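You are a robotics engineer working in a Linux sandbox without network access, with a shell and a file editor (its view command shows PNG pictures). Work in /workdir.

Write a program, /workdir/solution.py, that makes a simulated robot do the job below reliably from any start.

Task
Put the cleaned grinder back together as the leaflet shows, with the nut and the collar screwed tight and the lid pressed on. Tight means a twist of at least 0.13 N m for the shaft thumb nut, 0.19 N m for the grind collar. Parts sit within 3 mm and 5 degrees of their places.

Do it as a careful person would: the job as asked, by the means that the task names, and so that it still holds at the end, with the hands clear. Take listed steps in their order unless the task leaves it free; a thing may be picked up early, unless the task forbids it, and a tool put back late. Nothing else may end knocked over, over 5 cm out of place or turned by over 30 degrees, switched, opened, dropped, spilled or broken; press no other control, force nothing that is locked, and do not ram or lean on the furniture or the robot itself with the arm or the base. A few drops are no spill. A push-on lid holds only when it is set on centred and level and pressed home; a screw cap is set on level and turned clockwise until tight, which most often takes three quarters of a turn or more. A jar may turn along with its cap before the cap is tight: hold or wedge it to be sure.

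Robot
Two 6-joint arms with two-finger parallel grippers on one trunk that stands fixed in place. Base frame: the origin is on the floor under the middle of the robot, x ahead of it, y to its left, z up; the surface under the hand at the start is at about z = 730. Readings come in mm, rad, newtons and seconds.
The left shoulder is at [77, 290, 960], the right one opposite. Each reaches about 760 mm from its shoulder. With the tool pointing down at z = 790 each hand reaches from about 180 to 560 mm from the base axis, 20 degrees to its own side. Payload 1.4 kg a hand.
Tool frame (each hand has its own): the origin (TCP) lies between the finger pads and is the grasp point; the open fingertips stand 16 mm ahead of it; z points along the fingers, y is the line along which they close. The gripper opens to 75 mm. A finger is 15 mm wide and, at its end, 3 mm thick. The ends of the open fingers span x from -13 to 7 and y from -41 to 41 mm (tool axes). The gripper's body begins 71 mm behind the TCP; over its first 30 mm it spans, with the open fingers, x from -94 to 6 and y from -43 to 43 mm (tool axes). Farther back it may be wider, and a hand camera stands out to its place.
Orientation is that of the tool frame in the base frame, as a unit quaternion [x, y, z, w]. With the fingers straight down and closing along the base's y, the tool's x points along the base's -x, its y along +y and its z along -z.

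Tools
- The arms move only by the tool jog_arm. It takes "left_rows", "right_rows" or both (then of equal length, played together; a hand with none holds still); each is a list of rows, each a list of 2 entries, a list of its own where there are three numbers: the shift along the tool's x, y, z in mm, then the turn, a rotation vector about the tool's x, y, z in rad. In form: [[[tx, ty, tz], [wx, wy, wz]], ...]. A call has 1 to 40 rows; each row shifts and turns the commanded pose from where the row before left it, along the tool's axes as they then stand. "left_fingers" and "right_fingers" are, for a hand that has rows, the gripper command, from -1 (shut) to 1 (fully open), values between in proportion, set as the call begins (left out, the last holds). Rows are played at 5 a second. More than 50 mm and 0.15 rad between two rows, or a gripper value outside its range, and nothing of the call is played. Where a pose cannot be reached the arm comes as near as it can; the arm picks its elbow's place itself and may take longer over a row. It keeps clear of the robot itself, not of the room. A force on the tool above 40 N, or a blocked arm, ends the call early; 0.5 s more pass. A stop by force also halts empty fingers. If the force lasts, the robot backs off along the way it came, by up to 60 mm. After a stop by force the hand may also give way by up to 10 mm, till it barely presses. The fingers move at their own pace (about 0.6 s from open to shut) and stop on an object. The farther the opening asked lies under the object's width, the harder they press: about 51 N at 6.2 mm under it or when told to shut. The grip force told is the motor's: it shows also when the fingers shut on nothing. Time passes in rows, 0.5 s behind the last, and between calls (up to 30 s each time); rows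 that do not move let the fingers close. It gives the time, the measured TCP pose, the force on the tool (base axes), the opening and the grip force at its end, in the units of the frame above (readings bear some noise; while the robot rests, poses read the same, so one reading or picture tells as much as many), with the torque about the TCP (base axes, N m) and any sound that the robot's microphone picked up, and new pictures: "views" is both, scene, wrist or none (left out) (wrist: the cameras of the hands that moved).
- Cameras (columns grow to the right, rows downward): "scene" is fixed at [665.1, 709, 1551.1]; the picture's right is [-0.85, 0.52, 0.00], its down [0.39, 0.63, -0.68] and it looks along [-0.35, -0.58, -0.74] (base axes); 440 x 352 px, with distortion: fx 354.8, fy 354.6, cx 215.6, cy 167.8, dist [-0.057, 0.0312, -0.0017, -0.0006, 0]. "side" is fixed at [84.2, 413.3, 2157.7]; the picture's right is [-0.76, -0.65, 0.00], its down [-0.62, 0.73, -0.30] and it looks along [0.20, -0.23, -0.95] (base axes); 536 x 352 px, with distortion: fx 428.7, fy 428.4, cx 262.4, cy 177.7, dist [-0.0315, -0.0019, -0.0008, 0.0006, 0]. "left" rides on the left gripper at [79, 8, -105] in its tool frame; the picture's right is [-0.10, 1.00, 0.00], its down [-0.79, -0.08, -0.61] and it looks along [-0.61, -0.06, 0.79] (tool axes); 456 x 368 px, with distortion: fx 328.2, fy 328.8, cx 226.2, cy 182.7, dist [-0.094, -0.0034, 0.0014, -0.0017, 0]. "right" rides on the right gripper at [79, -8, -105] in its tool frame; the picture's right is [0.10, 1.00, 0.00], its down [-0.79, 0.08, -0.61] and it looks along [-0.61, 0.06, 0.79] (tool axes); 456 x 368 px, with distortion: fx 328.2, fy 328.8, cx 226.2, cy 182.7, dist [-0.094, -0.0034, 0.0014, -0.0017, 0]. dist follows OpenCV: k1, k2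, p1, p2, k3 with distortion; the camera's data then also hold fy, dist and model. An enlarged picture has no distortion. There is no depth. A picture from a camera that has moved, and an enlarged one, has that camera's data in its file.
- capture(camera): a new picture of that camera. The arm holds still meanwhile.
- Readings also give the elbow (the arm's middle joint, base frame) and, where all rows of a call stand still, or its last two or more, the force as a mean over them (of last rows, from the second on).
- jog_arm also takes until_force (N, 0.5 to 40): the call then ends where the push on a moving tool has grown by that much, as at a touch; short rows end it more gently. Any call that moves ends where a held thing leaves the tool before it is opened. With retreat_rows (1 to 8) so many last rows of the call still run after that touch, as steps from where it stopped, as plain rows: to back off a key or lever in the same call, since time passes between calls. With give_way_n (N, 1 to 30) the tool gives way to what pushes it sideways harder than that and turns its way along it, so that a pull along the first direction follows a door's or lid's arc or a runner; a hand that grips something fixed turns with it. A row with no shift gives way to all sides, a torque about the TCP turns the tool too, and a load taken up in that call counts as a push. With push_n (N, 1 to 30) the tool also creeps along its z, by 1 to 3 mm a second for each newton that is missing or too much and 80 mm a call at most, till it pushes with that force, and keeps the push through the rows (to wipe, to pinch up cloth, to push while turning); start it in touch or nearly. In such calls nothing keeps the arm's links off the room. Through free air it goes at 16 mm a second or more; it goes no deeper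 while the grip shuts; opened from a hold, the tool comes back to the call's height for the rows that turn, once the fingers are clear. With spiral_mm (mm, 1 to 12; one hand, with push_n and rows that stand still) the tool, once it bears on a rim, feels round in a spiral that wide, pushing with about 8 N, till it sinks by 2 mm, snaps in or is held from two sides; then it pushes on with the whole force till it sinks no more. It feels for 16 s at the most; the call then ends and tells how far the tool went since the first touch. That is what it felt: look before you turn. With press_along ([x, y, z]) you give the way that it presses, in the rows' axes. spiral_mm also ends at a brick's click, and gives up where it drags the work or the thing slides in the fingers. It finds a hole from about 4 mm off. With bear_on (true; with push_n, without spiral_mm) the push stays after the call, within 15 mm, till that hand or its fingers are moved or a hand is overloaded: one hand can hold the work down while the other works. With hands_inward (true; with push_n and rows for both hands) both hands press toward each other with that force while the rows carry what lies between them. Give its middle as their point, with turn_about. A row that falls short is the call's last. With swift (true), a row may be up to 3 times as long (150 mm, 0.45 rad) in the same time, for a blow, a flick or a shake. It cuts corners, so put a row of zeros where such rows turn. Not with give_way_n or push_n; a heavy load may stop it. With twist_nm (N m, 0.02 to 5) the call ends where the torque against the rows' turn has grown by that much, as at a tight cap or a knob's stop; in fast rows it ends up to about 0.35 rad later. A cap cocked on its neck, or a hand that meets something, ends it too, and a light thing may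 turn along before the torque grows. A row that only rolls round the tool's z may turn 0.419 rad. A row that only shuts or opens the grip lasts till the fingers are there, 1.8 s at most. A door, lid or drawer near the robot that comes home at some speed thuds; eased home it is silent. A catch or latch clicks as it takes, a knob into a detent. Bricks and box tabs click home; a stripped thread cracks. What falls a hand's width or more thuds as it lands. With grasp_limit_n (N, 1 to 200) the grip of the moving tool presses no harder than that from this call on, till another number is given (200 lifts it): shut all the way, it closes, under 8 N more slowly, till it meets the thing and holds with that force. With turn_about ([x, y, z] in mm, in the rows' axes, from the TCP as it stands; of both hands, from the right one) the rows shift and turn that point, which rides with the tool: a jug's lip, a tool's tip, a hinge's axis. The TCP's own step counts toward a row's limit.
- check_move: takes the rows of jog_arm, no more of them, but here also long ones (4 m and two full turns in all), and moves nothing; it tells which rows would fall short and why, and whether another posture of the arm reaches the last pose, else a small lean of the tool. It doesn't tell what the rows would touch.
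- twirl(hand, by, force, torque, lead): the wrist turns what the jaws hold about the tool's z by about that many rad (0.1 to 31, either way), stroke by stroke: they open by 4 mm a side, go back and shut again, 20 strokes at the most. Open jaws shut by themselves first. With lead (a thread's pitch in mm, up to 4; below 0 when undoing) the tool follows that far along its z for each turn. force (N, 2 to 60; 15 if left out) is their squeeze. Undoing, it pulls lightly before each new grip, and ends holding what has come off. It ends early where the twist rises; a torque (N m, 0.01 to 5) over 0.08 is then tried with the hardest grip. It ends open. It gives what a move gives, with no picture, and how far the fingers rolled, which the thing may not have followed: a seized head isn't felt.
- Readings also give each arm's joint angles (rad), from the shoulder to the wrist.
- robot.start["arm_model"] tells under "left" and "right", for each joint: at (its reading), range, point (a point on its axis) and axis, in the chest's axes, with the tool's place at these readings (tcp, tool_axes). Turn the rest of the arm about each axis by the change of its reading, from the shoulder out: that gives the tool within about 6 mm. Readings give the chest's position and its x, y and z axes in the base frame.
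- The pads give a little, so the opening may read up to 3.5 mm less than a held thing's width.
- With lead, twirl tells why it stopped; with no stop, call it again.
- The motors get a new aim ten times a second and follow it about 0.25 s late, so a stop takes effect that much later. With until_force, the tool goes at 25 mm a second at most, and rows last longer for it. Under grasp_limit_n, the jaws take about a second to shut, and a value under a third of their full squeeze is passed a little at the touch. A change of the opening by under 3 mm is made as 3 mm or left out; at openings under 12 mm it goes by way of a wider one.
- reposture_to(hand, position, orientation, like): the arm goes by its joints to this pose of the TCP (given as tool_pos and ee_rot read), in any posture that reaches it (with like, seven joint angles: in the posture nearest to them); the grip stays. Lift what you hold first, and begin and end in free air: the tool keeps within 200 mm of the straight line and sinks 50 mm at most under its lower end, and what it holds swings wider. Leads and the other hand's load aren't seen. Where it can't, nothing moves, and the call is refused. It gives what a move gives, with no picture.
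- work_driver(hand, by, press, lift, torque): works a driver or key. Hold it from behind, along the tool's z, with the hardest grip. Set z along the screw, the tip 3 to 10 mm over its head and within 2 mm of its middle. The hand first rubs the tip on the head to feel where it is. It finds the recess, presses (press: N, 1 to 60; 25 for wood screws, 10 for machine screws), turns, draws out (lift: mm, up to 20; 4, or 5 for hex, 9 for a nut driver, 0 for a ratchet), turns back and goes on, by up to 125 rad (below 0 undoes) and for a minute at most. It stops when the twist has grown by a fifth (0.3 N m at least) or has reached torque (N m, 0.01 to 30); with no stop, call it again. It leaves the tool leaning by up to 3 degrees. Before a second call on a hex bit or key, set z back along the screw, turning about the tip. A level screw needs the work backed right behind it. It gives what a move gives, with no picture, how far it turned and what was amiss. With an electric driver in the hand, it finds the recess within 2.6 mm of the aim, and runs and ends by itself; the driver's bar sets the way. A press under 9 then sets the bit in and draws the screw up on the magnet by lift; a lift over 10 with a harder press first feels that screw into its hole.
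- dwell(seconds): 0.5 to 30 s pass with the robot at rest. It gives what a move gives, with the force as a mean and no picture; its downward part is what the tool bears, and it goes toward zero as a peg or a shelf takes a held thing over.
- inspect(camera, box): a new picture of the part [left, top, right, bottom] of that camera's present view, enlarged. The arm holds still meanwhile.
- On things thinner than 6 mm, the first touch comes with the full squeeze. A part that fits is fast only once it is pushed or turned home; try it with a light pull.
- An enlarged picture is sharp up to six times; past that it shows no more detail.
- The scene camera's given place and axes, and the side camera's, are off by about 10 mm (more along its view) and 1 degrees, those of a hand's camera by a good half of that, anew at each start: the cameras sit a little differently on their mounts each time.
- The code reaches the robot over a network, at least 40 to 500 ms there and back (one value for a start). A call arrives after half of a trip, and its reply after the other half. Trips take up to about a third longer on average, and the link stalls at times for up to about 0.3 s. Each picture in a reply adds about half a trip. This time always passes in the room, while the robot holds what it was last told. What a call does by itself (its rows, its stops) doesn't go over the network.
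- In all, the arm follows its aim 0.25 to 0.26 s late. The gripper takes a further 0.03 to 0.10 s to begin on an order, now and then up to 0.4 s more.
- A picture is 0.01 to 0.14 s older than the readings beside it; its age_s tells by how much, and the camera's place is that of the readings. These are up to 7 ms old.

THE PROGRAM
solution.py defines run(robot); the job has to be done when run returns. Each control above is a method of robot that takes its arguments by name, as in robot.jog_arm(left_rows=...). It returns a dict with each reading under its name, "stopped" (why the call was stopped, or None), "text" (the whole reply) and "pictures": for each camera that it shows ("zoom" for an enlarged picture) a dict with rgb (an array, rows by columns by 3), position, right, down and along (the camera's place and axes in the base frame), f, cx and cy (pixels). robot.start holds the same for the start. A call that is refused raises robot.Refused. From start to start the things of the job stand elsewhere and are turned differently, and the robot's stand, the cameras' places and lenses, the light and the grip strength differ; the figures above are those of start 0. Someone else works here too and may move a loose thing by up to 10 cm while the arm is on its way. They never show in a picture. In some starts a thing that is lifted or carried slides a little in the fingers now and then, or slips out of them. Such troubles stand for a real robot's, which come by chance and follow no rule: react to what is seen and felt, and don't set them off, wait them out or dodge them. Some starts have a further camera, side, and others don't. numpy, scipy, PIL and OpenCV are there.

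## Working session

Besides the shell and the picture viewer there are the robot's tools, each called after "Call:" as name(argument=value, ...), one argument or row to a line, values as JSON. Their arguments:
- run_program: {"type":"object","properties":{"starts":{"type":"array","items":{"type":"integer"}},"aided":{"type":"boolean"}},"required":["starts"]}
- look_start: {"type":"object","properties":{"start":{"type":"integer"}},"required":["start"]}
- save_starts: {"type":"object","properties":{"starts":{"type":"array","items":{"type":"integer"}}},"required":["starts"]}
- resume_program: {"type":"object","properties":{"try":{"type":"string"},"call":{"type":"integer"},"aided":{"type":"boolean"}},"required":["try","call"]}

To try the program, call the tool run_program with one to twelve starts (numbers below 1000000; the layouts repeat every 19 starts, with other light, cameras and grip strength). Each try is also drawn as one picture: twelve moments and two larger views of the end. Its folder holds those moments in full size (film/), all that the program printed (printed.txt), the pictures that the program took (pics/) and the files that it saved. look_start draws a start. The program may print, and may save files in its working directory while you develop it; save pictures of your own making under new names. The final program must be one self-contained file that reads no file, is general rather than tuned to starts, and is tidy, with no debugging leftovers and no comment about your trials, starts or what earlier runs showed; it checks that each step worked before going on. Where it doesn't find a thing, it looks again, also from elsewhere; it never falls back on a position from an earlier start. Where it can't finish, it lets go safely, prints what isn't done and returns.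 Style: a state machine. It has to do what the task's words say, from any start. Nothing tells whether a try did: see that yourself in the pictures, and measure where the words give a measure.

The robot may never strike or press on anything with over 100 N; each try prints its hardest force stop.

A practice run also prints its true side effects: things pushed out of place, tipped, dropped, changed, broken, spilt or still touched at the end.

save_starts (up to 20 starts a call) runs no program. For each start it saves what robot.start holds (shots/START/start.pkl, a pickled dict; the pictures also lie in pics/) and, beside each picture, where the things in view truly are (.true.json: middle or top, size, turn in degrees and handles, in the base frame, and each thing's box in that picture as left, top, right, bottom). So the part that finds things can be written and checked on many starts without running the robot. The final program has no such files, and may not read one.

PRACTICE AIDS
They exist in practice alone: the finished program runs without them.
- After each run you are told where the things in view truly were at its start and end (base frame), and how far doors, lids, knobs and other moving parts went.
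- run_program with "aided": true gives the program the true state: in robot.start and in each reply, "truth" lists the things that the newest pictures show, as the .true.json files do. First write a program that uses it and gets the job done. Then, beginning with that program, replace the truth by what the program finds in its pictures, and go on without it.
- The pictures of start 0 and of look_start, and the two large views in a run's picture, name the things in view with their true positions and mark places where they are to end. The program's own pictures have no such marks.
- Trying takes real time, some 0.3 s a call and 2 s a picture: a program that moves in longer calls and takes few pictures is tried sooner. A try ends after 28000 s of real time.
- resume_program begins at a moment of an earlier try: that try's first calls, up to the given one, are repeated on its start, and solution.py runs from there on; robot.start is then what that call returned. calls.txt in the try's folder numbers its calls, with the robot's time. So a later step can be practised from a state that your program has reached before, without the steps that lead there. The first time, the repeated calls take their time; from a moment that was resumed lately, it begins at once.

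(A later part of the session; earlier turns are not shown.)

View /workdir/tmp/a.png

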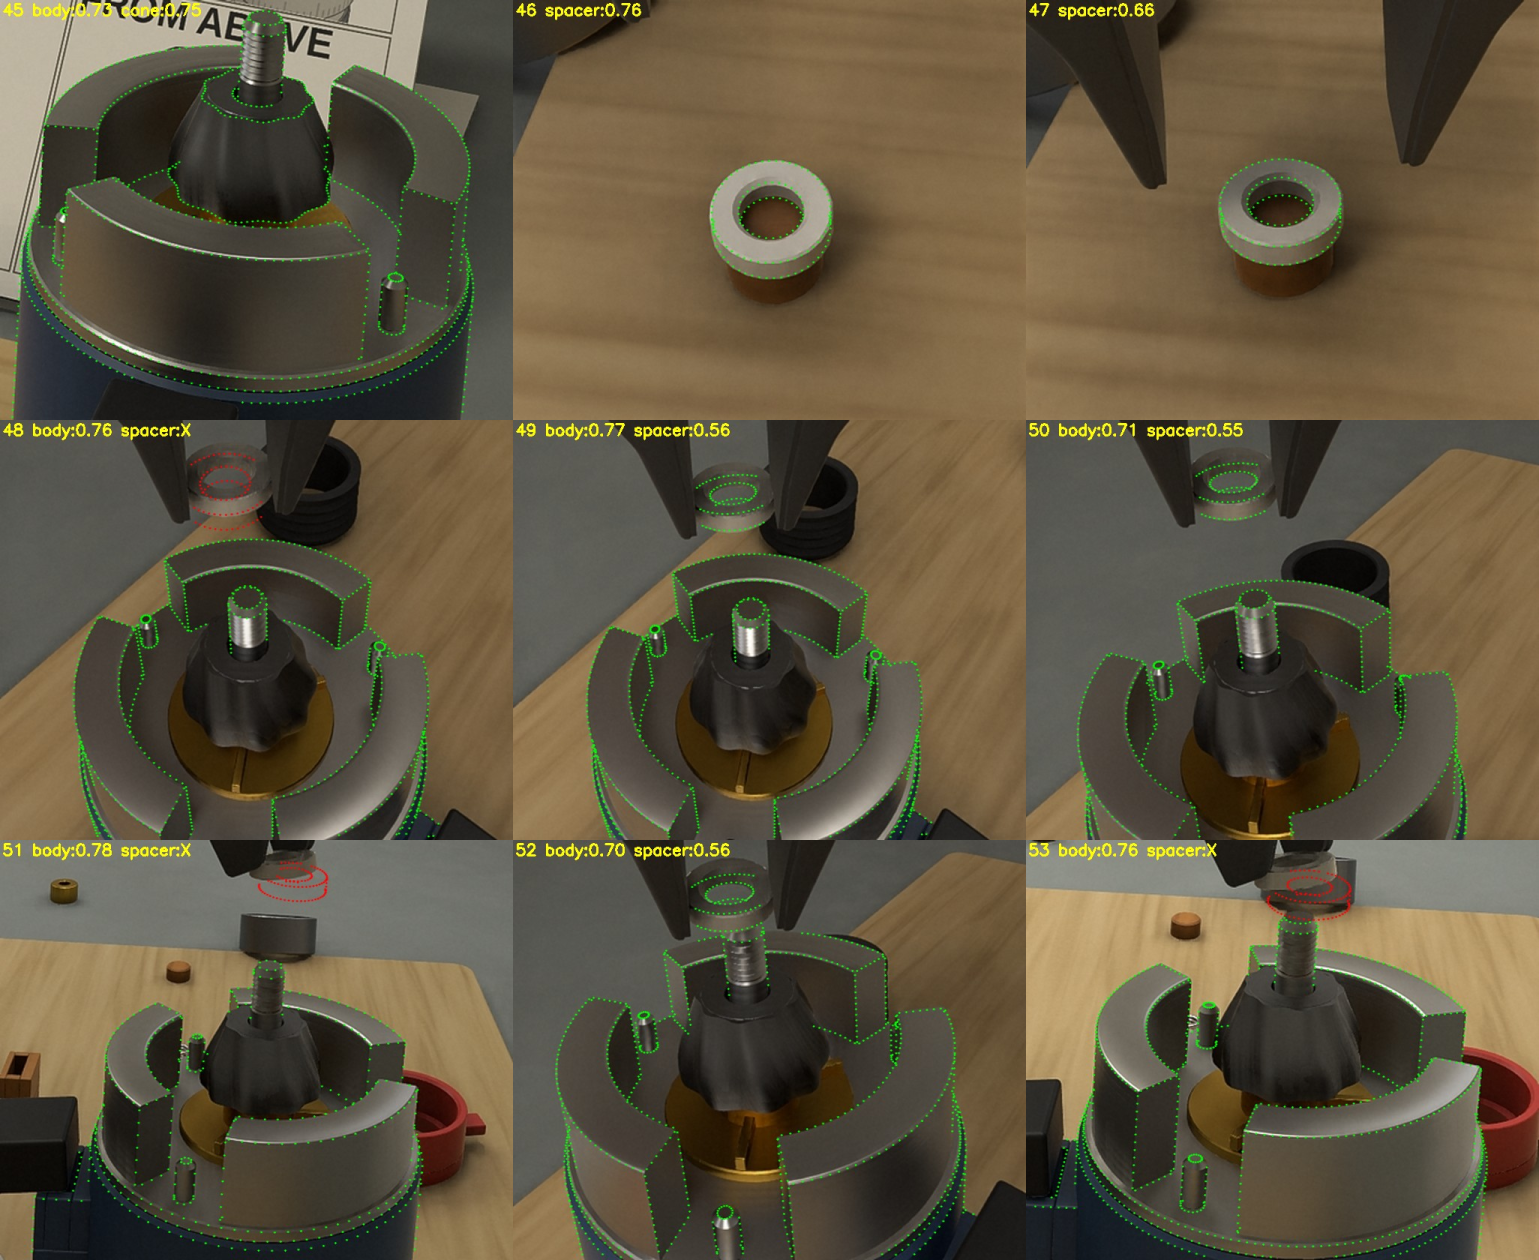

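```bash
cd /workdir; cat src/d_vision.py
```

```text
# ---------------------------------------------------------------- pictures and model fitting

def sample(image, uv):
    """Bilinear samples of an image at points whose last axis is (column, row)."""
    flat = np.ascontiguousarray(uv, np.float32).reshape(-1, 2)
    padded = np.vstack([flat, np.zeros((-len(flat) % 256 + 256, 2), np.float32)]).reshape(-1, 256, 2)
    values = cv2.remap(image, padded, None, cv2.INTER_LINEAR, borderMode=cv2.BORDER_REPLICATE)
    return values.reshape(-1, *image.shape[2:])[:len(flat)].reshape(*uv.shape[:-1], *image.shape[2:])


def camera_frame(picture):
    axes = np.array([picture["right"], picture["down"], picture["along"]]).T
    return pose(Rotation.from_matrix(axes).as_matrix(), picture["position"])


def hidden_by(covers, points, eye):
    """Which points are hidden from a place by things given as (shape, pose, margin)."""
    hidden = np.zeros(len(points), bool)
    if not len(points):
        return hidden
    start = points.mean(axis=0)
    ray, width = eye - start, np.linalg.norm(points - start, axis=1).max()
    for shape, frame, margin in covers:
        middle = apply(frame, (shape.low + shape.high) / 2) - start
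        if norm(middle - ray * min(max(middle @ ray / (ray @ ray), 0), 1)) < width + norm(shape.high - shape.low) / 2:
            back = inverse(frame)
            hidden[~hidden] = shape.hides(apply(back, points[~hidden]), apply(back, eye), margin)
    return hidden


class View:
    """An undistorted picture with its camera's pose: x to the right, y down, z along the view."""

    BINS = 8

    def __init__(self, picture, frame=None):
        self.rgb, self.f = picture["rgb"], picture["f"]
        self.middle = np.array([picture["cx"], picture["cy"]])
        if picture.get("dist") is not None:
            lens, plain = (np.array([(self.f, 0, self.middle[0]), (0, fy, self.middle[1]), (0, 0, 1)])
                           for fy in (picture.get("fy", self.f), self.f))
            self.rgb = cv2.undistort(self.rgb, lens, np.array(picture["dist"], float), None, plain)
        self.told = camera_frame(picture)
        self.frame = self.told if frame is None else frame
        self.size = np.array(self.rgb.shape[1::-1])
        self.responses = {}

    def tone(self):
        return cv2.GaussianBlur(np.log(self.rgb.astype(np.float32) + 30) * 100, (0, 0), 0.7)

    def cut(self, point=None, radius=0.0):
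        """A fresh view of this picture, or of its part within some millimetres of a point."""
        low, high = np.zeros(2, int), self.size
        if point is not None:
            uv, reach = self.project(point), radius * self.scale(point) + 12
            low, high = np.clip(uv - reach, 0, self.size - 16).astype(int), np.clip(uv + reach, 16, self.size).astype(int)
        part = copy.copy(self)
        vars(part).pop("tone", None)
        part.rgb, part.responses = self.rgb[low[1]:high[1], low[0]:high[0]], {}
        part.middle, part.size = self.middle - low, high - low
        return part

    def look_up(self, values, points):
        """What a map of the picture, at any size, holds for points; nothing outside the picture."""
        uv = self.project(points)
        return self.holds(uv) * sample(values.astype(np.float32), (uv + 0.5) * values.shape[1] / self.size[0] - 0.5)

    def pixels(self, step):
        """The middles of the picture's blocks of so many pixels."""
        return np.stack(np.meshgrid(*((np.arange(size // step) + 0.5) * step - 0.5 for size in self.size)), -1)

    @property
    def eye(self):
        return self.frame[:3, 3]

    def project(self, points):
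        local = apply(inverse(self.frame), points)
        return self.middle + self.f * local[..., :2] / np.maximum(local[..., 2:], 1e-3)

    def ray(self, uv):
        flat = (np.asarray(uv, float) - self.middle) / self.f
        return unit(np.concatenate([flat, np.ones_like(flat[..., :1])], -1) @ self.frame[:3, :3].T)

    def ground(self, uv, z):
        ray = self.ray(uv)
        return self.eye + ray * ((z - self.eye[2]) / np.minimum(ray[..., 2:], -0.01))

    def holds(self, uv, border=2):
        return ((uv >= border) & (uv <= self.size - 1 - border)).all(axis=-1)

    def scale(self, points):
        """Pixels to the millimetre at points."""
        return self.f / np.maximum((points - self.eye) @ self.frame[:3, 2], 1.0)

    def normals(self, points, tangents):
        uv = self.project(points)
        along = self.project(points + 0.05 * tangents) - uv
        return uv, unit(along)[:, ::-1] * (1, -1), np.linalg.norm(along, axis=1) / 0.05

    def edges(self, shape, frame, covers=(), border=2, most=1500):
        """The shape's edges that show, in its own frame."""
        eye = apply(inverse(frame), self.eye)
        points, tangents = shape.edges_from(eye)
        placed = apply(frame, points)
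        uv, _, stretch = self.normals(placed, tangents @ frame[:3, :3].T)
        keep = self.holds(uv, border) & (stretch > 0.3 * self.scale(placed))
        keep &= np.cumsum(keep) % (1 + keep.sum() // most) == 0
        keep[keep] = ~shape.hides(points[keep], eye)
        keep[keep] = ~hidden_by(covers, placed[keep], self.eye)
        return points[keep], tangents[keep]

    def response(self, shrink):
        """For each direction, how much edge there is at or next to each pixel of the shrunk picture."""
        if shrink not in self.responses:
            tone = cv2.GaussianBlur(self.tone, (0, 0), 0.3 + 0.25 * shrink)
            dx, dy = (cv2.Sobel(tone, cv2.CV_32F, *order, scale=1 / 8) for order in ((1, 0), (0, 1)))
            xx, yy, xy = (dx * dx).mean(axis=2), (dy * dy).mean(axis=2), (dx * dy).mean(axis=2)
            strength = np.sqrt(xx + yy)
            angle = 0.5 * np.arctan2(2 * xy, xx - yy)
            grid, across = self.pixels(1), np.stack([np.cos(angle), np.sin(angle)], -1)
            crest = (strength >= sample(strength, grid + across)) & (strength >= sample(strength, grid - across))
            strength = crest * strength ** 2 / (strength ** 2 + 2.5 ** 2)
            maps = []
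            for k in range(self.BINS):
                layer = strength * np.maximum(np.cos(2 * angle - 2 * math.pi * k / self.BINS), 0) ** 3
                layer = cv2.dilate(layer.astype(np.float32), np.ones((shrink | 1, shrink | 1)))[::shrink, ::shrink]
                layer = np.maximum(layer, 0.7 * cv2.dilate(layer, np.ones((3, 3))))
                maps.append(layer - 0.6 * cv2.blur(layer, (13, 13)))
            self.responses[shrink] = np.array(maps)
        return self.responses[shrink]

    def slide(self, points, tangents, reach, shrink=2):
        """Score of edges for each shift in the picture of up to `reach` pixels, and the shifts."""
        maps = self.response(shrink)
        r = max(1, round(reach / shrink))
        uv, normal, _ = self.normals(points, tangents)
        bins = np.round(np.arctan2(normal[:, 1], normal[:, 0]) / math.pi * self.BINS).astype(int) % self.BINS
        total = np.zeros((2 * r + 1, 2 * r + 1), np.float32)
        for (u, v), k in zip(np.round(uv / shrink).astype(int).tolist(), bins.tolist()):
            left, top = max(u - r, 0), max(v - r, 0)
            patch = maps[k, top:max(v + r + 1, 0), left:max(u + r + 1, 0)]
            total[top - v + r:top - v + r + patch.shape[0], left - u + r:left - u + r + patch.shape[1]] += patch
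        return total / max(len(uv), 12), np.arange(-r, r + 1) * shrink

    def crests(self, uv, normal, reach):
        """Offsets along the normals at which the colour changes most, and how clear each is."""
        steps = np.arange(-reach - 1.5, reach + 2)
        tangent = normal[:, ::-1] * (1, -1)
        grid = (uv[:, None, None] + steps[:, None, None] * normal[:, None, None]
                + np.array([-1.5, 0, 1.5])[:, None] * tangent[:, None, None])
        profile = sample(self.tone, grid).mean(axis=2)
        slope = np.sqrt((np.diff(profile, axis=1) ** 2).mean(axis=2))
        before, here, after = slope[:, :-2], slope[:, 1:-1], slope[:, 2:]
        crest = (here > before) & (here >= after)
        offsets = steps[1:-2] + 0.5 + 0.5 * (before - after) / np.minimum(before - 2 * here + after, -1e-6) * crest
        return offsets, crest * here ** 2 / (here ** 2 + 3.0 ** 2)


def match(view, points, tangents, width):
    """For each edge point: its normal in the picture, the offset to the likeliest crest, and its weight."""
    uv, normal, _ = view.normals(points, tangents)
    offsets, clear = view.crests(uv, normal, math.ceil(2.5 * width))
    weights = clear * np.exp(-0.5 * (offsets / width) ** 2)
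    best = weights.argmax(axis=1)
    rows = np.arange(len(uv))
    return normal, offsets[rows, best], weights[rows, best] * view.holds(uv)


class Fit:
    """A shape's pose as fitted to a picture; `info` is what the picture alone tells about it."""

    def __init__(self, frame, score, points, info):
        self.frame, self.score, self.points, self.count, self.info = frame, score, points, len(points), info


def refine(view, shape, frame, spread, prior=None, covers=(), widths=(4, 2.5, 1.6, 1.1)):
    """Fit a shape's pose to the edges in a picture.

    The pose is drawn toward `prior`, with the given spreads of its six freedoms (or their information matrix).
    """
    prior = frame if prior is None else prior
    spread = np.asarray(spread, float)
    stiffness = np.diag(spread ** -2.0) if spread.ndim == 1 else spread
    info = np.zeros((6, 6))
    for stage, width in enumerate(widths):
        if stage in (0, len(widths) - 2):
            points, tangents = view.edges(shape, frame, covers)
            if len(points) < 8:
                return Fit(frame, 0.0, points, info)
        for _ in range(3):
            placed = apply(frame, points)
            normal, offset, weight = match(view, placed, tangents @ frame[:3, :3].T, width)
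            local = apply(inverse(view.frame), placed)
            pull = np.c_[normal, -(normal * local[:, :2]).sum(axis=1) / local[:, 2]] * (view.f / local[:, 2:])
            pull = pull @ view.frame[:3, :3].T @ frame[:3, :3]
            jacobian = np.c_[pull, np.cross(points, pull)]
            weight = weight * min(1, 60 / len(points)) / max(0.6 * width, 0.8) ** 2
            info = jacobian.T @ (jacobian * weight[:, None])
            off = inverse(prior) @ frame
            step = np.linalg.solve(info + stiffness,
                                   jacobian.T @ (weight * offset) - stiffness @ np.r_[off[:3, 3], rotvec(off)])
            frame = frame @ twist(step)
    score = match(view, apply(frame, points), tangents @ frame[:3, :3].T, widths[-1])[2].mean()
    return Fit(frame, float(score), points, info)


def search(view, shape, guesses, reach, covers=(), keep=3, level=False):
    """The likeliest poses among guesses that may each be off by `reach` mm across the view.

    With `level` they are moved in their own height, else at their distance from the camera.
    """
    found = []
    for frame in guesses:
        points, tangents = view.edges(shape, frame, covers, -reach * view.scale(frame[:3, 3]), 350)
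        if len(points) < 8:
            continue
        points, tangents = apply(frame, points), tangents @ frame[:3, :3].T
        middle = points.mean(axis=0)
        scale = view.scale(middle)
        total, shifts = view.slide(points, tangents, reach * scale, int(np.clip(round(0.7 * scale), 1, 3)))
        rows, columns = np.nonzero(total == cv2.dilate(total, np.ones((7, 7))))
        for i in np.argsort(-total[rows, columns])[:keep]:
            uv = view.project(middle) + (shifts[columns[i]], shifts[rows[i]])
            ray = view.ray(uv)
            if level:
                place = view.ground(uv, middle[2])
            else:
                place = view.eye + ray * view.f / scale / (ray @ view.frame[:3, 2])
            found.append((float(total[rows[i], columns[i]]), shift(*(place - middle)) @ frame))
    return [frame for _, frame in sorted(found, key=lambda item: -item[0])[:keep]]


def variants(shape, cov, centre):
    """Small turns about a point that cover the doubt about a shape's rotation."""
    step = np.clip(4 / norm((shape.high - shape.low)[:2]), 0.06, 0.14)
    span = min(2.2 * math.sqrt(cov[5, 5]), shape.period / 2)
    turns = [np.outer(np.arange(-(span // step), span // step + 1) * step, UP)]
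    values, axes = np.linalg.eigh(cov[3:5, 3:5])
    for value, axis in zip(values, axes.T):
        count = 2.2 * math.sqrt(max(value, 0)) // 0.18
        turns.append(np.outer(np.arange(-count, count + 1) * 0.18, np.r_[axis, 0]))
    return [shift(*centre) @ spin(*(a + b)) @ spin(*yaw) @ shift(*-centre) for yaw, a, b in itertools.product(*turns)]
```

```bash
cd /workdir; cat src/e_belief.py src/i_plan.py
```

```text
# ---------------------------------------------------------------- what is known, and how well

def adjoint(frame):
    """Takes a small shift and turn in a frame's own axes to those of the frame that it is given in."""
    turn, place = frame[:3, :3], frame[:3, 3]
    result = np.zeros((6, 6))
    result[:3, :3] = result[3:, 3:] = turn
    result[:3, 3:] = np.cross(place, turn.T).T
    return result


def untwist(frame):
    return np.r_[frame[:3, 3], rotvec(frame)]


def variance(spread, pivot=None):
    """Covariance from spreads; those of a pose may be given for turns about a point, or in the axes of a frame."""
    cov = np.diag(np.square(np.asarray(spread, float)))
    if pivot is None:
        return cov
    change = adjoint(pivot if np.ndim(pivot) == 2 else shift(*pivot))
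    return change @ cov @ change.T


class Belief:
    """One Kalman filter over the errors of both arms and cameras and the poses of all things."""

    def __init__(self):
        self.mean, self.cov = np.zeros(0), np.zeros((0, 0))

    def add(self, mean, spread):
        span = slice(len(self.mean), len(self.mean) + len(mean))
        self.mean, self.cov = np.r_[self.mean, mean], linalg.block_diag(self.cov, variance(spread))
        return span

    def rewrite(self, span, jacobian, noise):
        """The errors in a span become this mix of the present ones, with some fresh noise."""
        cross = jacobian @ self.cov
        own = cross @ jacobian.T + noise
        self.cov[span], self.cov[:, span] = cross, cross.T
        self.cov[span, span] = own

    def fade(self, span, kept, spread):
        """A drifting error keeps only a share of itself."""
        self.mean[span] *= kept
        self.rewrite(span, kept * np.eye(len(self.mean))[span], (1 - kept ** 2) * variance(spread))

    def constrain(self, jacobian, miss, spread):
        """Learn that a mix of the errors should grow by `miss`."""
        cross = jacobian @ self.cov
        gain = np.linalg.solve(cross @ jacobian.T + variance(spread), cross).T
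        self.mean = self.mean + gain @ miss
        self.cov = self.cov - gain @ cross

    def doubt(self, thing, origin, ray=np.zeros(3)):
        """Covariance of one pose as seen from another."""
        jacobian = thing.jacobian_from(origin, ray)
        return jacobian @ self.cov @ jacobian.T

    def observe(self, thing, camera, ray, seen, info, noise):
        """Take in a pose, seen along a ray, that was fitted under this filter's own prediction plus `noise`."""
        start = self.mean.copy()
        for _ in range(3):
            jacobian = thing.jacobian_from(camera, ray)
            cross = jacobian @ self.cov
            total = cross @ jacobian.T + noise
            miss = untwist(inverse(thing.apparent(ray)) @ camera.frame @ seen) + jacobian @ (self.mean - start)
            self.mean = start + cross.T @ np.linalg.solve(total, miss)
        cov = self.cov - cross.T @ np.linalg.solve(np.eye(6) + info @ total, info) @ cross
        self.cov = (cov + cov.T) / 2


class Thing:
    """Something with an uncertain pose, in the room or fixed to a holder.

    Its model may be a little too large or too small, so that it seems farther or nearer than it is.
    """

    def __init__(self, belief, kind, local, spread, holder=None):
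        self.belief, self.kind, self.anchor, self.holder = belief, kind, local, holder
        self.span = belief.add(np.zeros(6), spread)
        self.size = belief.add([0], [0.002 + 0.3 / norm(self.shape.high - self.shape.low) if kind in SHAPES else 0.001])

    @property
    def shape(self):
        return SHAPES[self.kind]

    @property
    def local(self):
        return self.anchor @ twist(self.belief.mean[self.span])

    @property
    def frame(self):
        return self.holder.frame @ self.local if self.holder else self.local

    @property
    def middle(self):
        return apply(self.frame, (self.shape.low + self.shape.high) / 2)

    def apparent(self, ray):
        """The pose that it seems to have to a camera whose ray to it, in its own axes, is this one."""
        return self.frame @ shift(*(ray * self.belief.mean[self.size]))

    def jacobian(self):
        """How the pose, in its own axes, depends on the filter's errors."""
        result = np.eye(len(self.belief.mean))[self.span]
        return result + adjoint(inverse(self.local)) @ self.holder.jacobian() if self.holder else result

    def jacobian_from(self, origin, ray=np.zeros(3)):
        result = self.jacobian()
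        result[:3, self.size] = ray[:, None]
        return result - adjoint(inverse(self.frame) @ origin.frame) @ origin.jacobian() if origin else result

    def put(self, frame, spread, holder=None, pivot=None):
        """Forget the old pose for this one."""
        self.holder, self.anchor = holder, inverse(holder.frame) @ frame if holder else frame
        self.belief.mean[self.span] = 0
        self.belief.rewrite(self.span, np.zeros((6, len(self.belief.mean))), variance(spread, pivot))

    def hand_over(self, holder, spread, pivot=None):
        """From now on it is fixed to another holder; it may have shifted by `spread` meanwhile."""
        frame, jacobian = self.frame, self.jacobian_from(holder)
        self.holder, self.anchor = holder, inverse(holder.frame) @ frame if holder else frame
        self.belief.mean[self.span] = 0
        self.belief.rewrite(self.span, jacobian, variance(spread, pivot))

    def loosen(self, spread, pivot=None):
        self.hand_over(self.holder, spread, pivot)


# ---------------------------------------------------------------- how parts are held, and where they go

def across(width, *heights, cost=0.0, nose=0.0):
    """Grips across a round part: cost, the frame between the pads, width, and how far ahead on the pads it lies."""
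    return [(cost + 0.5 * k, shift(z=height), width, nose) for k, height in enumerate(heights)]


def by_wall(radius, width, *heights, cost=0.0):
    return [(cost + 0.5 * k, shift(y=side * radius, z=height), width, 0) for k, height in enumerate(heights) for side in (1, -1)]


CHUTE_GRIPS = ([(0.5 * k, shift(-14, 0, z) @ spin(z=turn), 21.5, 0) for k, z in enumerate((33, 36)) for turn in (0, math.pi)] +
               [(1.0, shift(-22, 0, 32.85) @ spin(x=turn), 13.7, 0) for turn in (TURN / 4, -TURN / 4)] +
               [(1.0, shift(z=z) @ spin(z=k * TURN / 24), 22, 0) for z in (6, 14, 32) for k in range(24)])
CHUTE_UPS = [(0.39, 0, 0.92), (1, 0, 0), (0, 1, 0), (0, -1, 0), (0, 0, -1)]


@dataclass
class Recipe:
    """Where a part belongs, in the grinder body's frame, and how it gets there.

    It is guided over the last `guide` millimetres and may be let go `drop` above the place where it comes to rest,
    which is `rest` over its seat if it has a thread.  It fits in so many `turns`, and may lie tilted by `lies` degrees.
    Left to itself in its seat, it shifts and turns by `droop`.  If it `gives` in a grip, it is put in that far off centre.
    """

    seat: tuple
    guide: float
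    grips: list
    drop: float = 1.0
    rest: float = 0.0
    force: float = 200
    turns: int = 24
    lies: tuple = (90, 180)
    pitch: float = 15 * DEG
    room: float = 0.7
    droop: tuple = (0, 0, 0, 0, 0, 0)
    gives: float = 0.0

    @property
    def width(self):
        return self.grips[0][2]


# In the leaflet's order.
RECIPES = {
    "cup": Recipe((89.9, 0, 24), 3, across(53, 48, 52) + by_wall(24.4, 4.2, 53, cost=1) + across(53, 29, 8, cost=2), force=25),
    "chute": Recipe((85.6, 0, 89.7), 14, CHUTE_GRIPS, turns=1, droop=(-1.2, 0, -2, 0, 4 * DEG, 0)),
    "sweeper": Recipe((0, 0, 130), 44, across(17.2, 9.6, 10.4, 11.2) + across(39.6, 1.2, cost=3), 15, lies=(180,)),
    "cone": Recipe((0, 0, 142), 32, across(30, 6, 8, 10, 3), 10, lies=(106, 180)),
    "spacer": Recipe((0, 0, 159), 15, across(16, 2.5, 4, 5), 6, lies=(90,)),
    "nut": Recipe((0, 0, 163), 11, across(18, 6, 8), rest=7.2, lies=(90,)),
    "spring": Recipe((35, 0, 130), 9.2, across(9, 13.5, nose=3) + across(9, 13.5, cost=0.5) + across(9, 10, 7, cost=2)
                     + across(9, 13.2, cost=2.5, nose=5.5), 5.6, force=20, lies=(90,), pitch=35 * DEG, room=1.2),
    "carrier": Recipe((0, 0, 136.1), 13.9, across(58, 20, 21.5) + across(58, 12, 4, cost=2), 4, turns=3),
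    "ring": Recipe((0, 0, 143.1), 17.1, across(47, 17.5, 19) + across(47, 11, 4, cost=2), 7),
    "collar": Recipe((0, 0, 142.2), 7.8, across(57, 36, 40) + by_wall(41.6, 4.8, 5, cost=2), rest=4.4),
    "guard": Recipe((0, 0, 168.4), 18.8, across(12.4, 22, 26) + across(43, 5, cost=2), 8, lies=(129, 90)),
    "hopper": Recipe((0, 0, 179.2), 8, across(57, 26, 30) + across(57, 14, cost=2) + across(44, 3.5, cost=2)),
    "bellows": Recipe((0, 0, 209.2), 6, by_wall(24.3, 7.4, 33.5) + by_wall(22.8, 4.4, 2, cost=2), force=20, gives=3),
    "lid": Recipe((0, 0, 242.2), 5, across(57, 11.5, 13) + across(43, 2.5, cost=2), rest=1.4),
}


def ups_of(kind):
    """Which of its own directions may point up when a part lies on a level top; the most upright first."""
    return CHUTE_UPS if kind == "chute" else [(math.sin(a * DEG), 0, math.cos(a * DEG)) for a in (0, *RECIPES[kind].lies)]


def sole(shape):
    """A shape's edge points, lowered so that they reach down as far as it does."""
    return shape.points - UP * (shape.points[:, 2].min() - shape.low[2])


def lowered(shape, frame, level):
    """The pose, raised or lowered, in which a shape touches a level."""
    return shift(z=level - apply(frame, sole(shape))[:, 2].min()) @ frame


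def resting(shape, up):
    """The pose of a shape that lies over the origin with this side up."""
    return lowered(shape, pose(swing(up, UP)) @ shift(*-(shape.low + shape.high) / 2), 0)


def lowest(frames, balls):
    """For each pose, how far down these balls reach."""
    return (frames[..., 2, :3] @ balls[:, :3].T + frames[..., 2, 3:] - balls[:, 3]).min(axis=-1)


def way_out(frame):
    """The direction nearest to straight up in which open fingers leave what is between them."""
    return unit(UP - frame[2, 1] * frame[:3, 1])


class Holds:
    """All the ways to hold a kind of part.  Those that differ only by a turn that is all the same are one family."""

    SLACK = 0.05

    def __init__(self, kind):
        self.shape, recipe = SHAPES[kind], RECIPES[kind]
        yaws, pitches = range(1 if kind == "chute" else 24), np.arange(-180, 180, 5) * DEG
        rows = [(cost, spin(z=k * TURN / 24), grip, width, spin(y=math.pi - pitch) @ shift(*-PAD) @ shift(x=-nose),
                 (k - k % (24 // recipe.turns)) * len(pitches))
                for cost, grip, width, nose in recipe.grips for k in yaws for pitch in pitches]
        self.costs, turns, grips, self.widths, hands, back = map(np.array, zip(*rows))
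        self.grips, self.unturned, self.locals = turns @ grips, grips @ hands, turns @ grips @ hands
        self.families = np.arange(len(rows)) - back

    def space(self, hand, opening):
        """How far a hand with this pose in the part's frame stays from the part."""
        balls = moved(hand, hand_balls(round(opening)))
        return (self.shape.distance(balls[:, :3], 40) - balls[:, 3]).min()

    @functools.lru_cache(None)
    def closes(self, i):
        """Whether the pads are the first of the hand to meet the part."""
        return self.space(self.locals[i], self.widths[i] + 1) > -1.3

    @functools.lru_cache(None)
    def usable(self, up):
        """The families of holds that leave the hand room to come and go when the part lies with this side up."""
        frame = resting(self.shape, up)
        goals, openings = frame @ self.unturned, self.widths + 8
        return {i for i in set(self.families.tolist()) if goals[i, 2, 2] < -0.34 and abs(goals[i, 2, 1]) < 0.55
                and lowest(goals[i], hand_balls(round(openings[i]))) > 0.5 and self.closes(i)
                and all(self.space(inverse(frame) @ shift(*(height * way_out(goals[i]))) @ goals[i], openings[i]) > 0.5
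                        for height in (0, 8, 18))}


class Pinches:
    """Rough holds on a part as it lies, with the pads anywhere on it; laid out like Holds."""

    SLACK = 0.01

    def __init__(self, part):
        shape, back, steps, rows = part.shape, inverse(part.frame), np.arange(-36, 37), []
        points = RANDOM.uniform(shape.low, shape.high, (2000, 3))
        points = points[shape.distance(points) < 1]
        for point, yaw in itertools.product(apply(part.frame, points[:40]), np.arange(0, TURN, 10 * DEG)):
            line = apply(back @ hand_down(point, yaw), np.outer(steps, (0, 1, 0)))
            within = np.nonzero(shape.distance(line) < 3)[0][[0, -1]]
            grip, width = pose(back[:3, :3], line[within].mean(axis=0)) @ spin(z=yaw), within[1] - within[0]
            rows += [((width + norm(grip[:3, 3] - points.mean(axis=0))) / 12, grip, width,
                      grip @ spin(y=math.pi - pitch * DEG) @ shift(*-PAD)) for pitch in (-30, -15, 0, 15, 30, 37, 43, 48)]
        self.costs, self.grips, self.widths, self.locals = map(np.array, zip(*rows))
        self.families = np.arange(len(rows))


holds_of = functools.lru_cache(None)(Holds)


@dataclass
class Grasp:
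    """A way to take a part: the frame between the pads and the hand's pose, both in the part's frame."""

    arm: Arm
    grip: np.ndarray
    local: np.ndarray
    width: float
    opening: float
    cost: float


class Planner(Bench):
    """Choosing grasps with what comes after them in mind.

    A destination is a function of an arm, its pose in the part's frame and the part's width there.
    It gives the cost of getting the part there and how to do so, or None.
    """

    HOVER = 45.0
    DETOUR = 15.0

    def seats(self, part):
        """The poses, in the body's frame, in which a part is in its place."""
        recipe = RECIPES[part.kind]
        places = [recipe.seat]
        if part.kind == "spring":
            places = [apply(spin(z=slot), recipe.seat) for slot in SLOTS]
            others = [thing.local[:3, 3] for thing in self.things if thing.holder is self.body and thing is not part]
            places = [place for place in places if all(norm(place - other) > 10 for other in others)]
        first = SLOTS[0] if part.kind == "carrier" else 0
        return np.array([shift(*place) @ spin(z=first + k * TURN / recipe.turns)
                         for place in places for k in range(recipe.turns)])

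    def to_seat(self, part, strict=True):
        """The destination of a part in its place: it gives cost, seat and height of letting go."""
        recipe, seats, body = RECIPES[part.kind], self.seats(part), self.body.frame
        rooms = {arm: self.room(arm, [part], alone=True) for arm in self.arms}
        drops = recipe.rest + np.linspace(0, recipe.drop, 4)
        rises = np.array([shift(z=height) for height in np.r_[drops, drops[-1] + 4, drops[-1] + 9, recipe.guide + 4]])
        top = shift(z=recipe.guide + 5 + Arm.RUN_UP)

        def destination(arm, local, width):
            costs = arm.strain(body @ seats @ top @ local, recipe.pitch, 0.07 if strict else 0.025)
            order = np.argsort(costs)[:np.isfinite(costs).sum()]
            if not len(order):
                return None
            spaces = rooms[arm].spaces(body @ seats[order, None] @ rises @ local, hand_balls(round(width + 5)), 4)
            spaces = np.minimum.accumulate(spaces.reshape(len(order), -1)[:, ::-1], axis=1)[:, :-5:-1]
            totals = (costs[order, None] + 0.15 * (4 - spaces) + 1.5 * np.maximum(0, recipe.room + 1 - spaces)
                      + 0.05 * (drops - drops[0]))
            totals[spaces < recipe.room - (0 if strict else 1.5)] = np.inf
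            for i in np.argsort(totals.min(axis=1)):
                k, seat = totals[i].argmin(), seats[order[i]]
                if totals[i, k] < np.inf and min(rooms[arm].at(body @ seat @ rise @ local, width + 5, cap=4, slack=0.02)
                                                 for rise in (rises[k], top)) > min(spaces[i, k], 3) - 0.1:
                    return totals[i, k], seat, drops[k]
            return None

        return destination

    def spots(self, part):
        """Places all over the board, and the cost of each for laying a part there."""
        places = apply(self.board.frame, np.mgrid[-115:116:23, -375:376:25, :1].reshape(3, -1).T)
        free = [thing.shape.distance(apply(inverse(thing.frame), places + 6 * UP), 150)
                for thing in self.things if thing not in (part, self.board)]
        free = np.min(free + [cdist(places, apply(self.board.frame, [POST, *PEGS])).min(axis=1)], axis=0)
        free -= (part.shape.high - part.shape.low).max() / 2
        costs = np.maximum(0, 70 - free) / 30 + np.linalg.norm(places[:, :2] - (400, 0), axis=1) / 400
        return places, np.where(free > 15, costs, np.inf)

    def free_spots(self, part):
        """Some free places on the board that lie well apart, each with its cost."""
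        (places, costs), spots = self.spots(part), []
        while len(spots) < 10 and costs.min() < np.inf:
            spots.append((costs.min(), places[costs.argmin()]))
            costs[np.linalg.norm(places - spots[-1][1], axis=1) < 85] = np.inf
        return spots

    def stages(self, part):
        """For each side that may be up: the cost of the detours that are still to come, and of the holds that lead on."""
        holds, ups, stages = holds_of(part.kind), ups_of(part.kind), {}
        ups = ups + [(-x, y, z) for x, y, z in ups if part.kind != "chute" and x > 0.1]
        onward, askew = self.families(part, self.to_seat(part)), (0,) if part.kind == "chute" else range(-2, 3)
        for detours in range(len(ups)):
            for up in ups:
                if up not in stages and any(onward(arm, i) < np.inf for i in holds.usable(up) for arm in self.arms):
                    stages[up] = detours * self.DETOUR, onward
            good = {i + k for up in stages for i in holds.usable(up) for k in askew}
            onward = functools.partial(lambda good, _, i: 0 if i in good else np.inf, good)
        return {up: stages.get(up, (len(ups) * self.DETOUR, None)) for up in ups}

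    def to_board(self, part, leans):
        """The destination of a part that is set down for a better grasp, askew by one of so many degrees.

        It gives the cost, the pose in which the part comes to rest, and that of the hand.
        """
        stages, is_round = self.stages(part), part.kind != "chute"
        rows = [(cost + 0.7 * (1 - up[2]) + stages[up][0], shift(*place) @ spin(z=k * TURN / 24) @ resting(part.shape, up),
                 stages[up][1], k * (up[2] > 0.99))
                for cost, place in self.free_spots(part) for up in stages for k in range(24)]
        if not rows:
            return lambda *_: None
        costs, frames, onwards, back = map(np.array, zip(*rows))
        rooms = {arm: self.room(arm, [part], alone=True) for arm in self.arms}

        @functools.lru_cache(None)
        def further(i):
            if not onwards[i]:
                return 2
            grasp = self.plan_grasp(part, frames[i], self.arms, onwards[i])
            return grasp.cost if grasp else 2 * self.DETOUR + 3

        def destination(arm, local, width):
            roll, best = spin(z=is_round * (TURN / 4 - heading(local[:3, 1]))), None
            for lean in np.array(leans) * DEG:
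                goals = frames @ roll @ local @ shift(*PAD) @ spin(y=lean) @ shift(*-PAD)
                totals = costs + 100 * lean ** 2 + arm.strain(goals, RECIPES[part.kind].pitch)
                totals[lowest(goals, hand_balls(round(width + 8))) < BOARD + 0.3] = np.inf
                for i in np.argsort(totals)[:np.isfinite(totals).sum()]:
                    if best and totals[i] + 2 > best[0]:
                        break
                    total = totals[i] + further(i - back[i])
                    if ((not best or total < best[0])
                            and min(rooms[arm].at(shift(z=z) @ goals[i], width + 8) for z in (6, 45)) > 5):
                        best = total, frames[i] @ roll, goals[i]
            return best

        return destination

    def plan_tug(self, arm):
        """How far a hand is to draw what it holds, straight and just over the board, to a freer place."""
        (places, costs), room = self.spots(arm.load), self.room(arm)
        offsets = (places - arm.load.middle) * (1, 1, 0)
        lengths = np.linalg.norm(offsets, axis=1)
        costs = np.where((lengths > 45) & (lengths < 220), costs + lengths / 100, np.inf)
        for offset in offsets[np.argsort(costs)[:np.isfinite(costs).sum()]]:
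            frames = [shift(*(share * offset)) @ arm.frame for share in np.linspace(1, 0.1, 12)]
            if all(room.at(frame, arm.gap, arm.load_balls(), 3, 0) > 2 for frame in frames):
                return offset
        raise Setback(f"no room to draw the {arm.load.kind} away")

    def families(self, part, destination):
        """A function that tells, and remembers, the cost of a destination for an arm and a family of holds."""
        holds = holds_of(part.kind)

        @functools.lru_cache(None)
        def onward(arm, i):
            way = holds.closes(i) and destination(arm, holds.locals[i], holds.widths[i])
            return way[0] if way else np.inf

        return onward

    def permitted(self, room, goal):
        """Near its stand the robot itself is asked whether the hand may come down to a pose."""
        path = room.arm.line(goal, way_out(goal), (self.HOVER, 20, -2))
        return min(map(room.from_robot, path)) > 22 or "robot's body" not in room.arm.objection(path)

    def plan_grasp(self, part, frame, arms, onward, holds=None):
        """The best way for one of these arms to take a part that has this pose; None if there is none."""
        holds, best = holds or holds_of(part.kind), None
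        rooms = [self.room(arm, [part], [(part.shape, frame)], True) for arm in arms]
        costs = holds.costs + [arm.strain(frame @ holds.locals, RECIPES[part.kind].pitch, holds.SLACK) for arm in arms]
        for k, i in zip(*np.unravel_index(np.argsort(costs, None)[:np.isfinite(costs).sum()], costs.shape)):
            if best and costs[k, i] > best.cost - 0.7:
                break
            goal = frame @ holds.locals[i]
            if not best and rooms[k].spaces(goal, hand_balls(round(holds.widths[i] + 8)), 1)[0] < 0.5:
                continue
            cost = costs[k, i] + onward(arms[k], holds.families[i])
            if cost >= (best.cost if best else np.inf):
                continue
            way = [shift(*(height * way_out(goal))) @ goal for height in (0, 8, 18, 30, self.HOVER + 5)]
            for extra, spare in ((0, 14), (0.5, 8)):
                opening = min(75, holds.widths[i] + spare)
                space = rooms[k].spaces(way, hand_balls(round(opening)), 4).min()
                total = cost + extra + 0.25 * (4 - space)
                if (space > 0.5 and (not best or total < best.cost)
                        and min(rooms[k].at(end, opening, slack=0.6 * holds.SLACK) for end in way[::4]) > 0.5
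                        and self.permitted(rooms[k], goal)):
                    best = Grasp(arms[k], holds.grips[i], holds.locals[i], holds.widths[i], opening, total)
                if space > 1.5 or space < -6:
                    break
        return best
```

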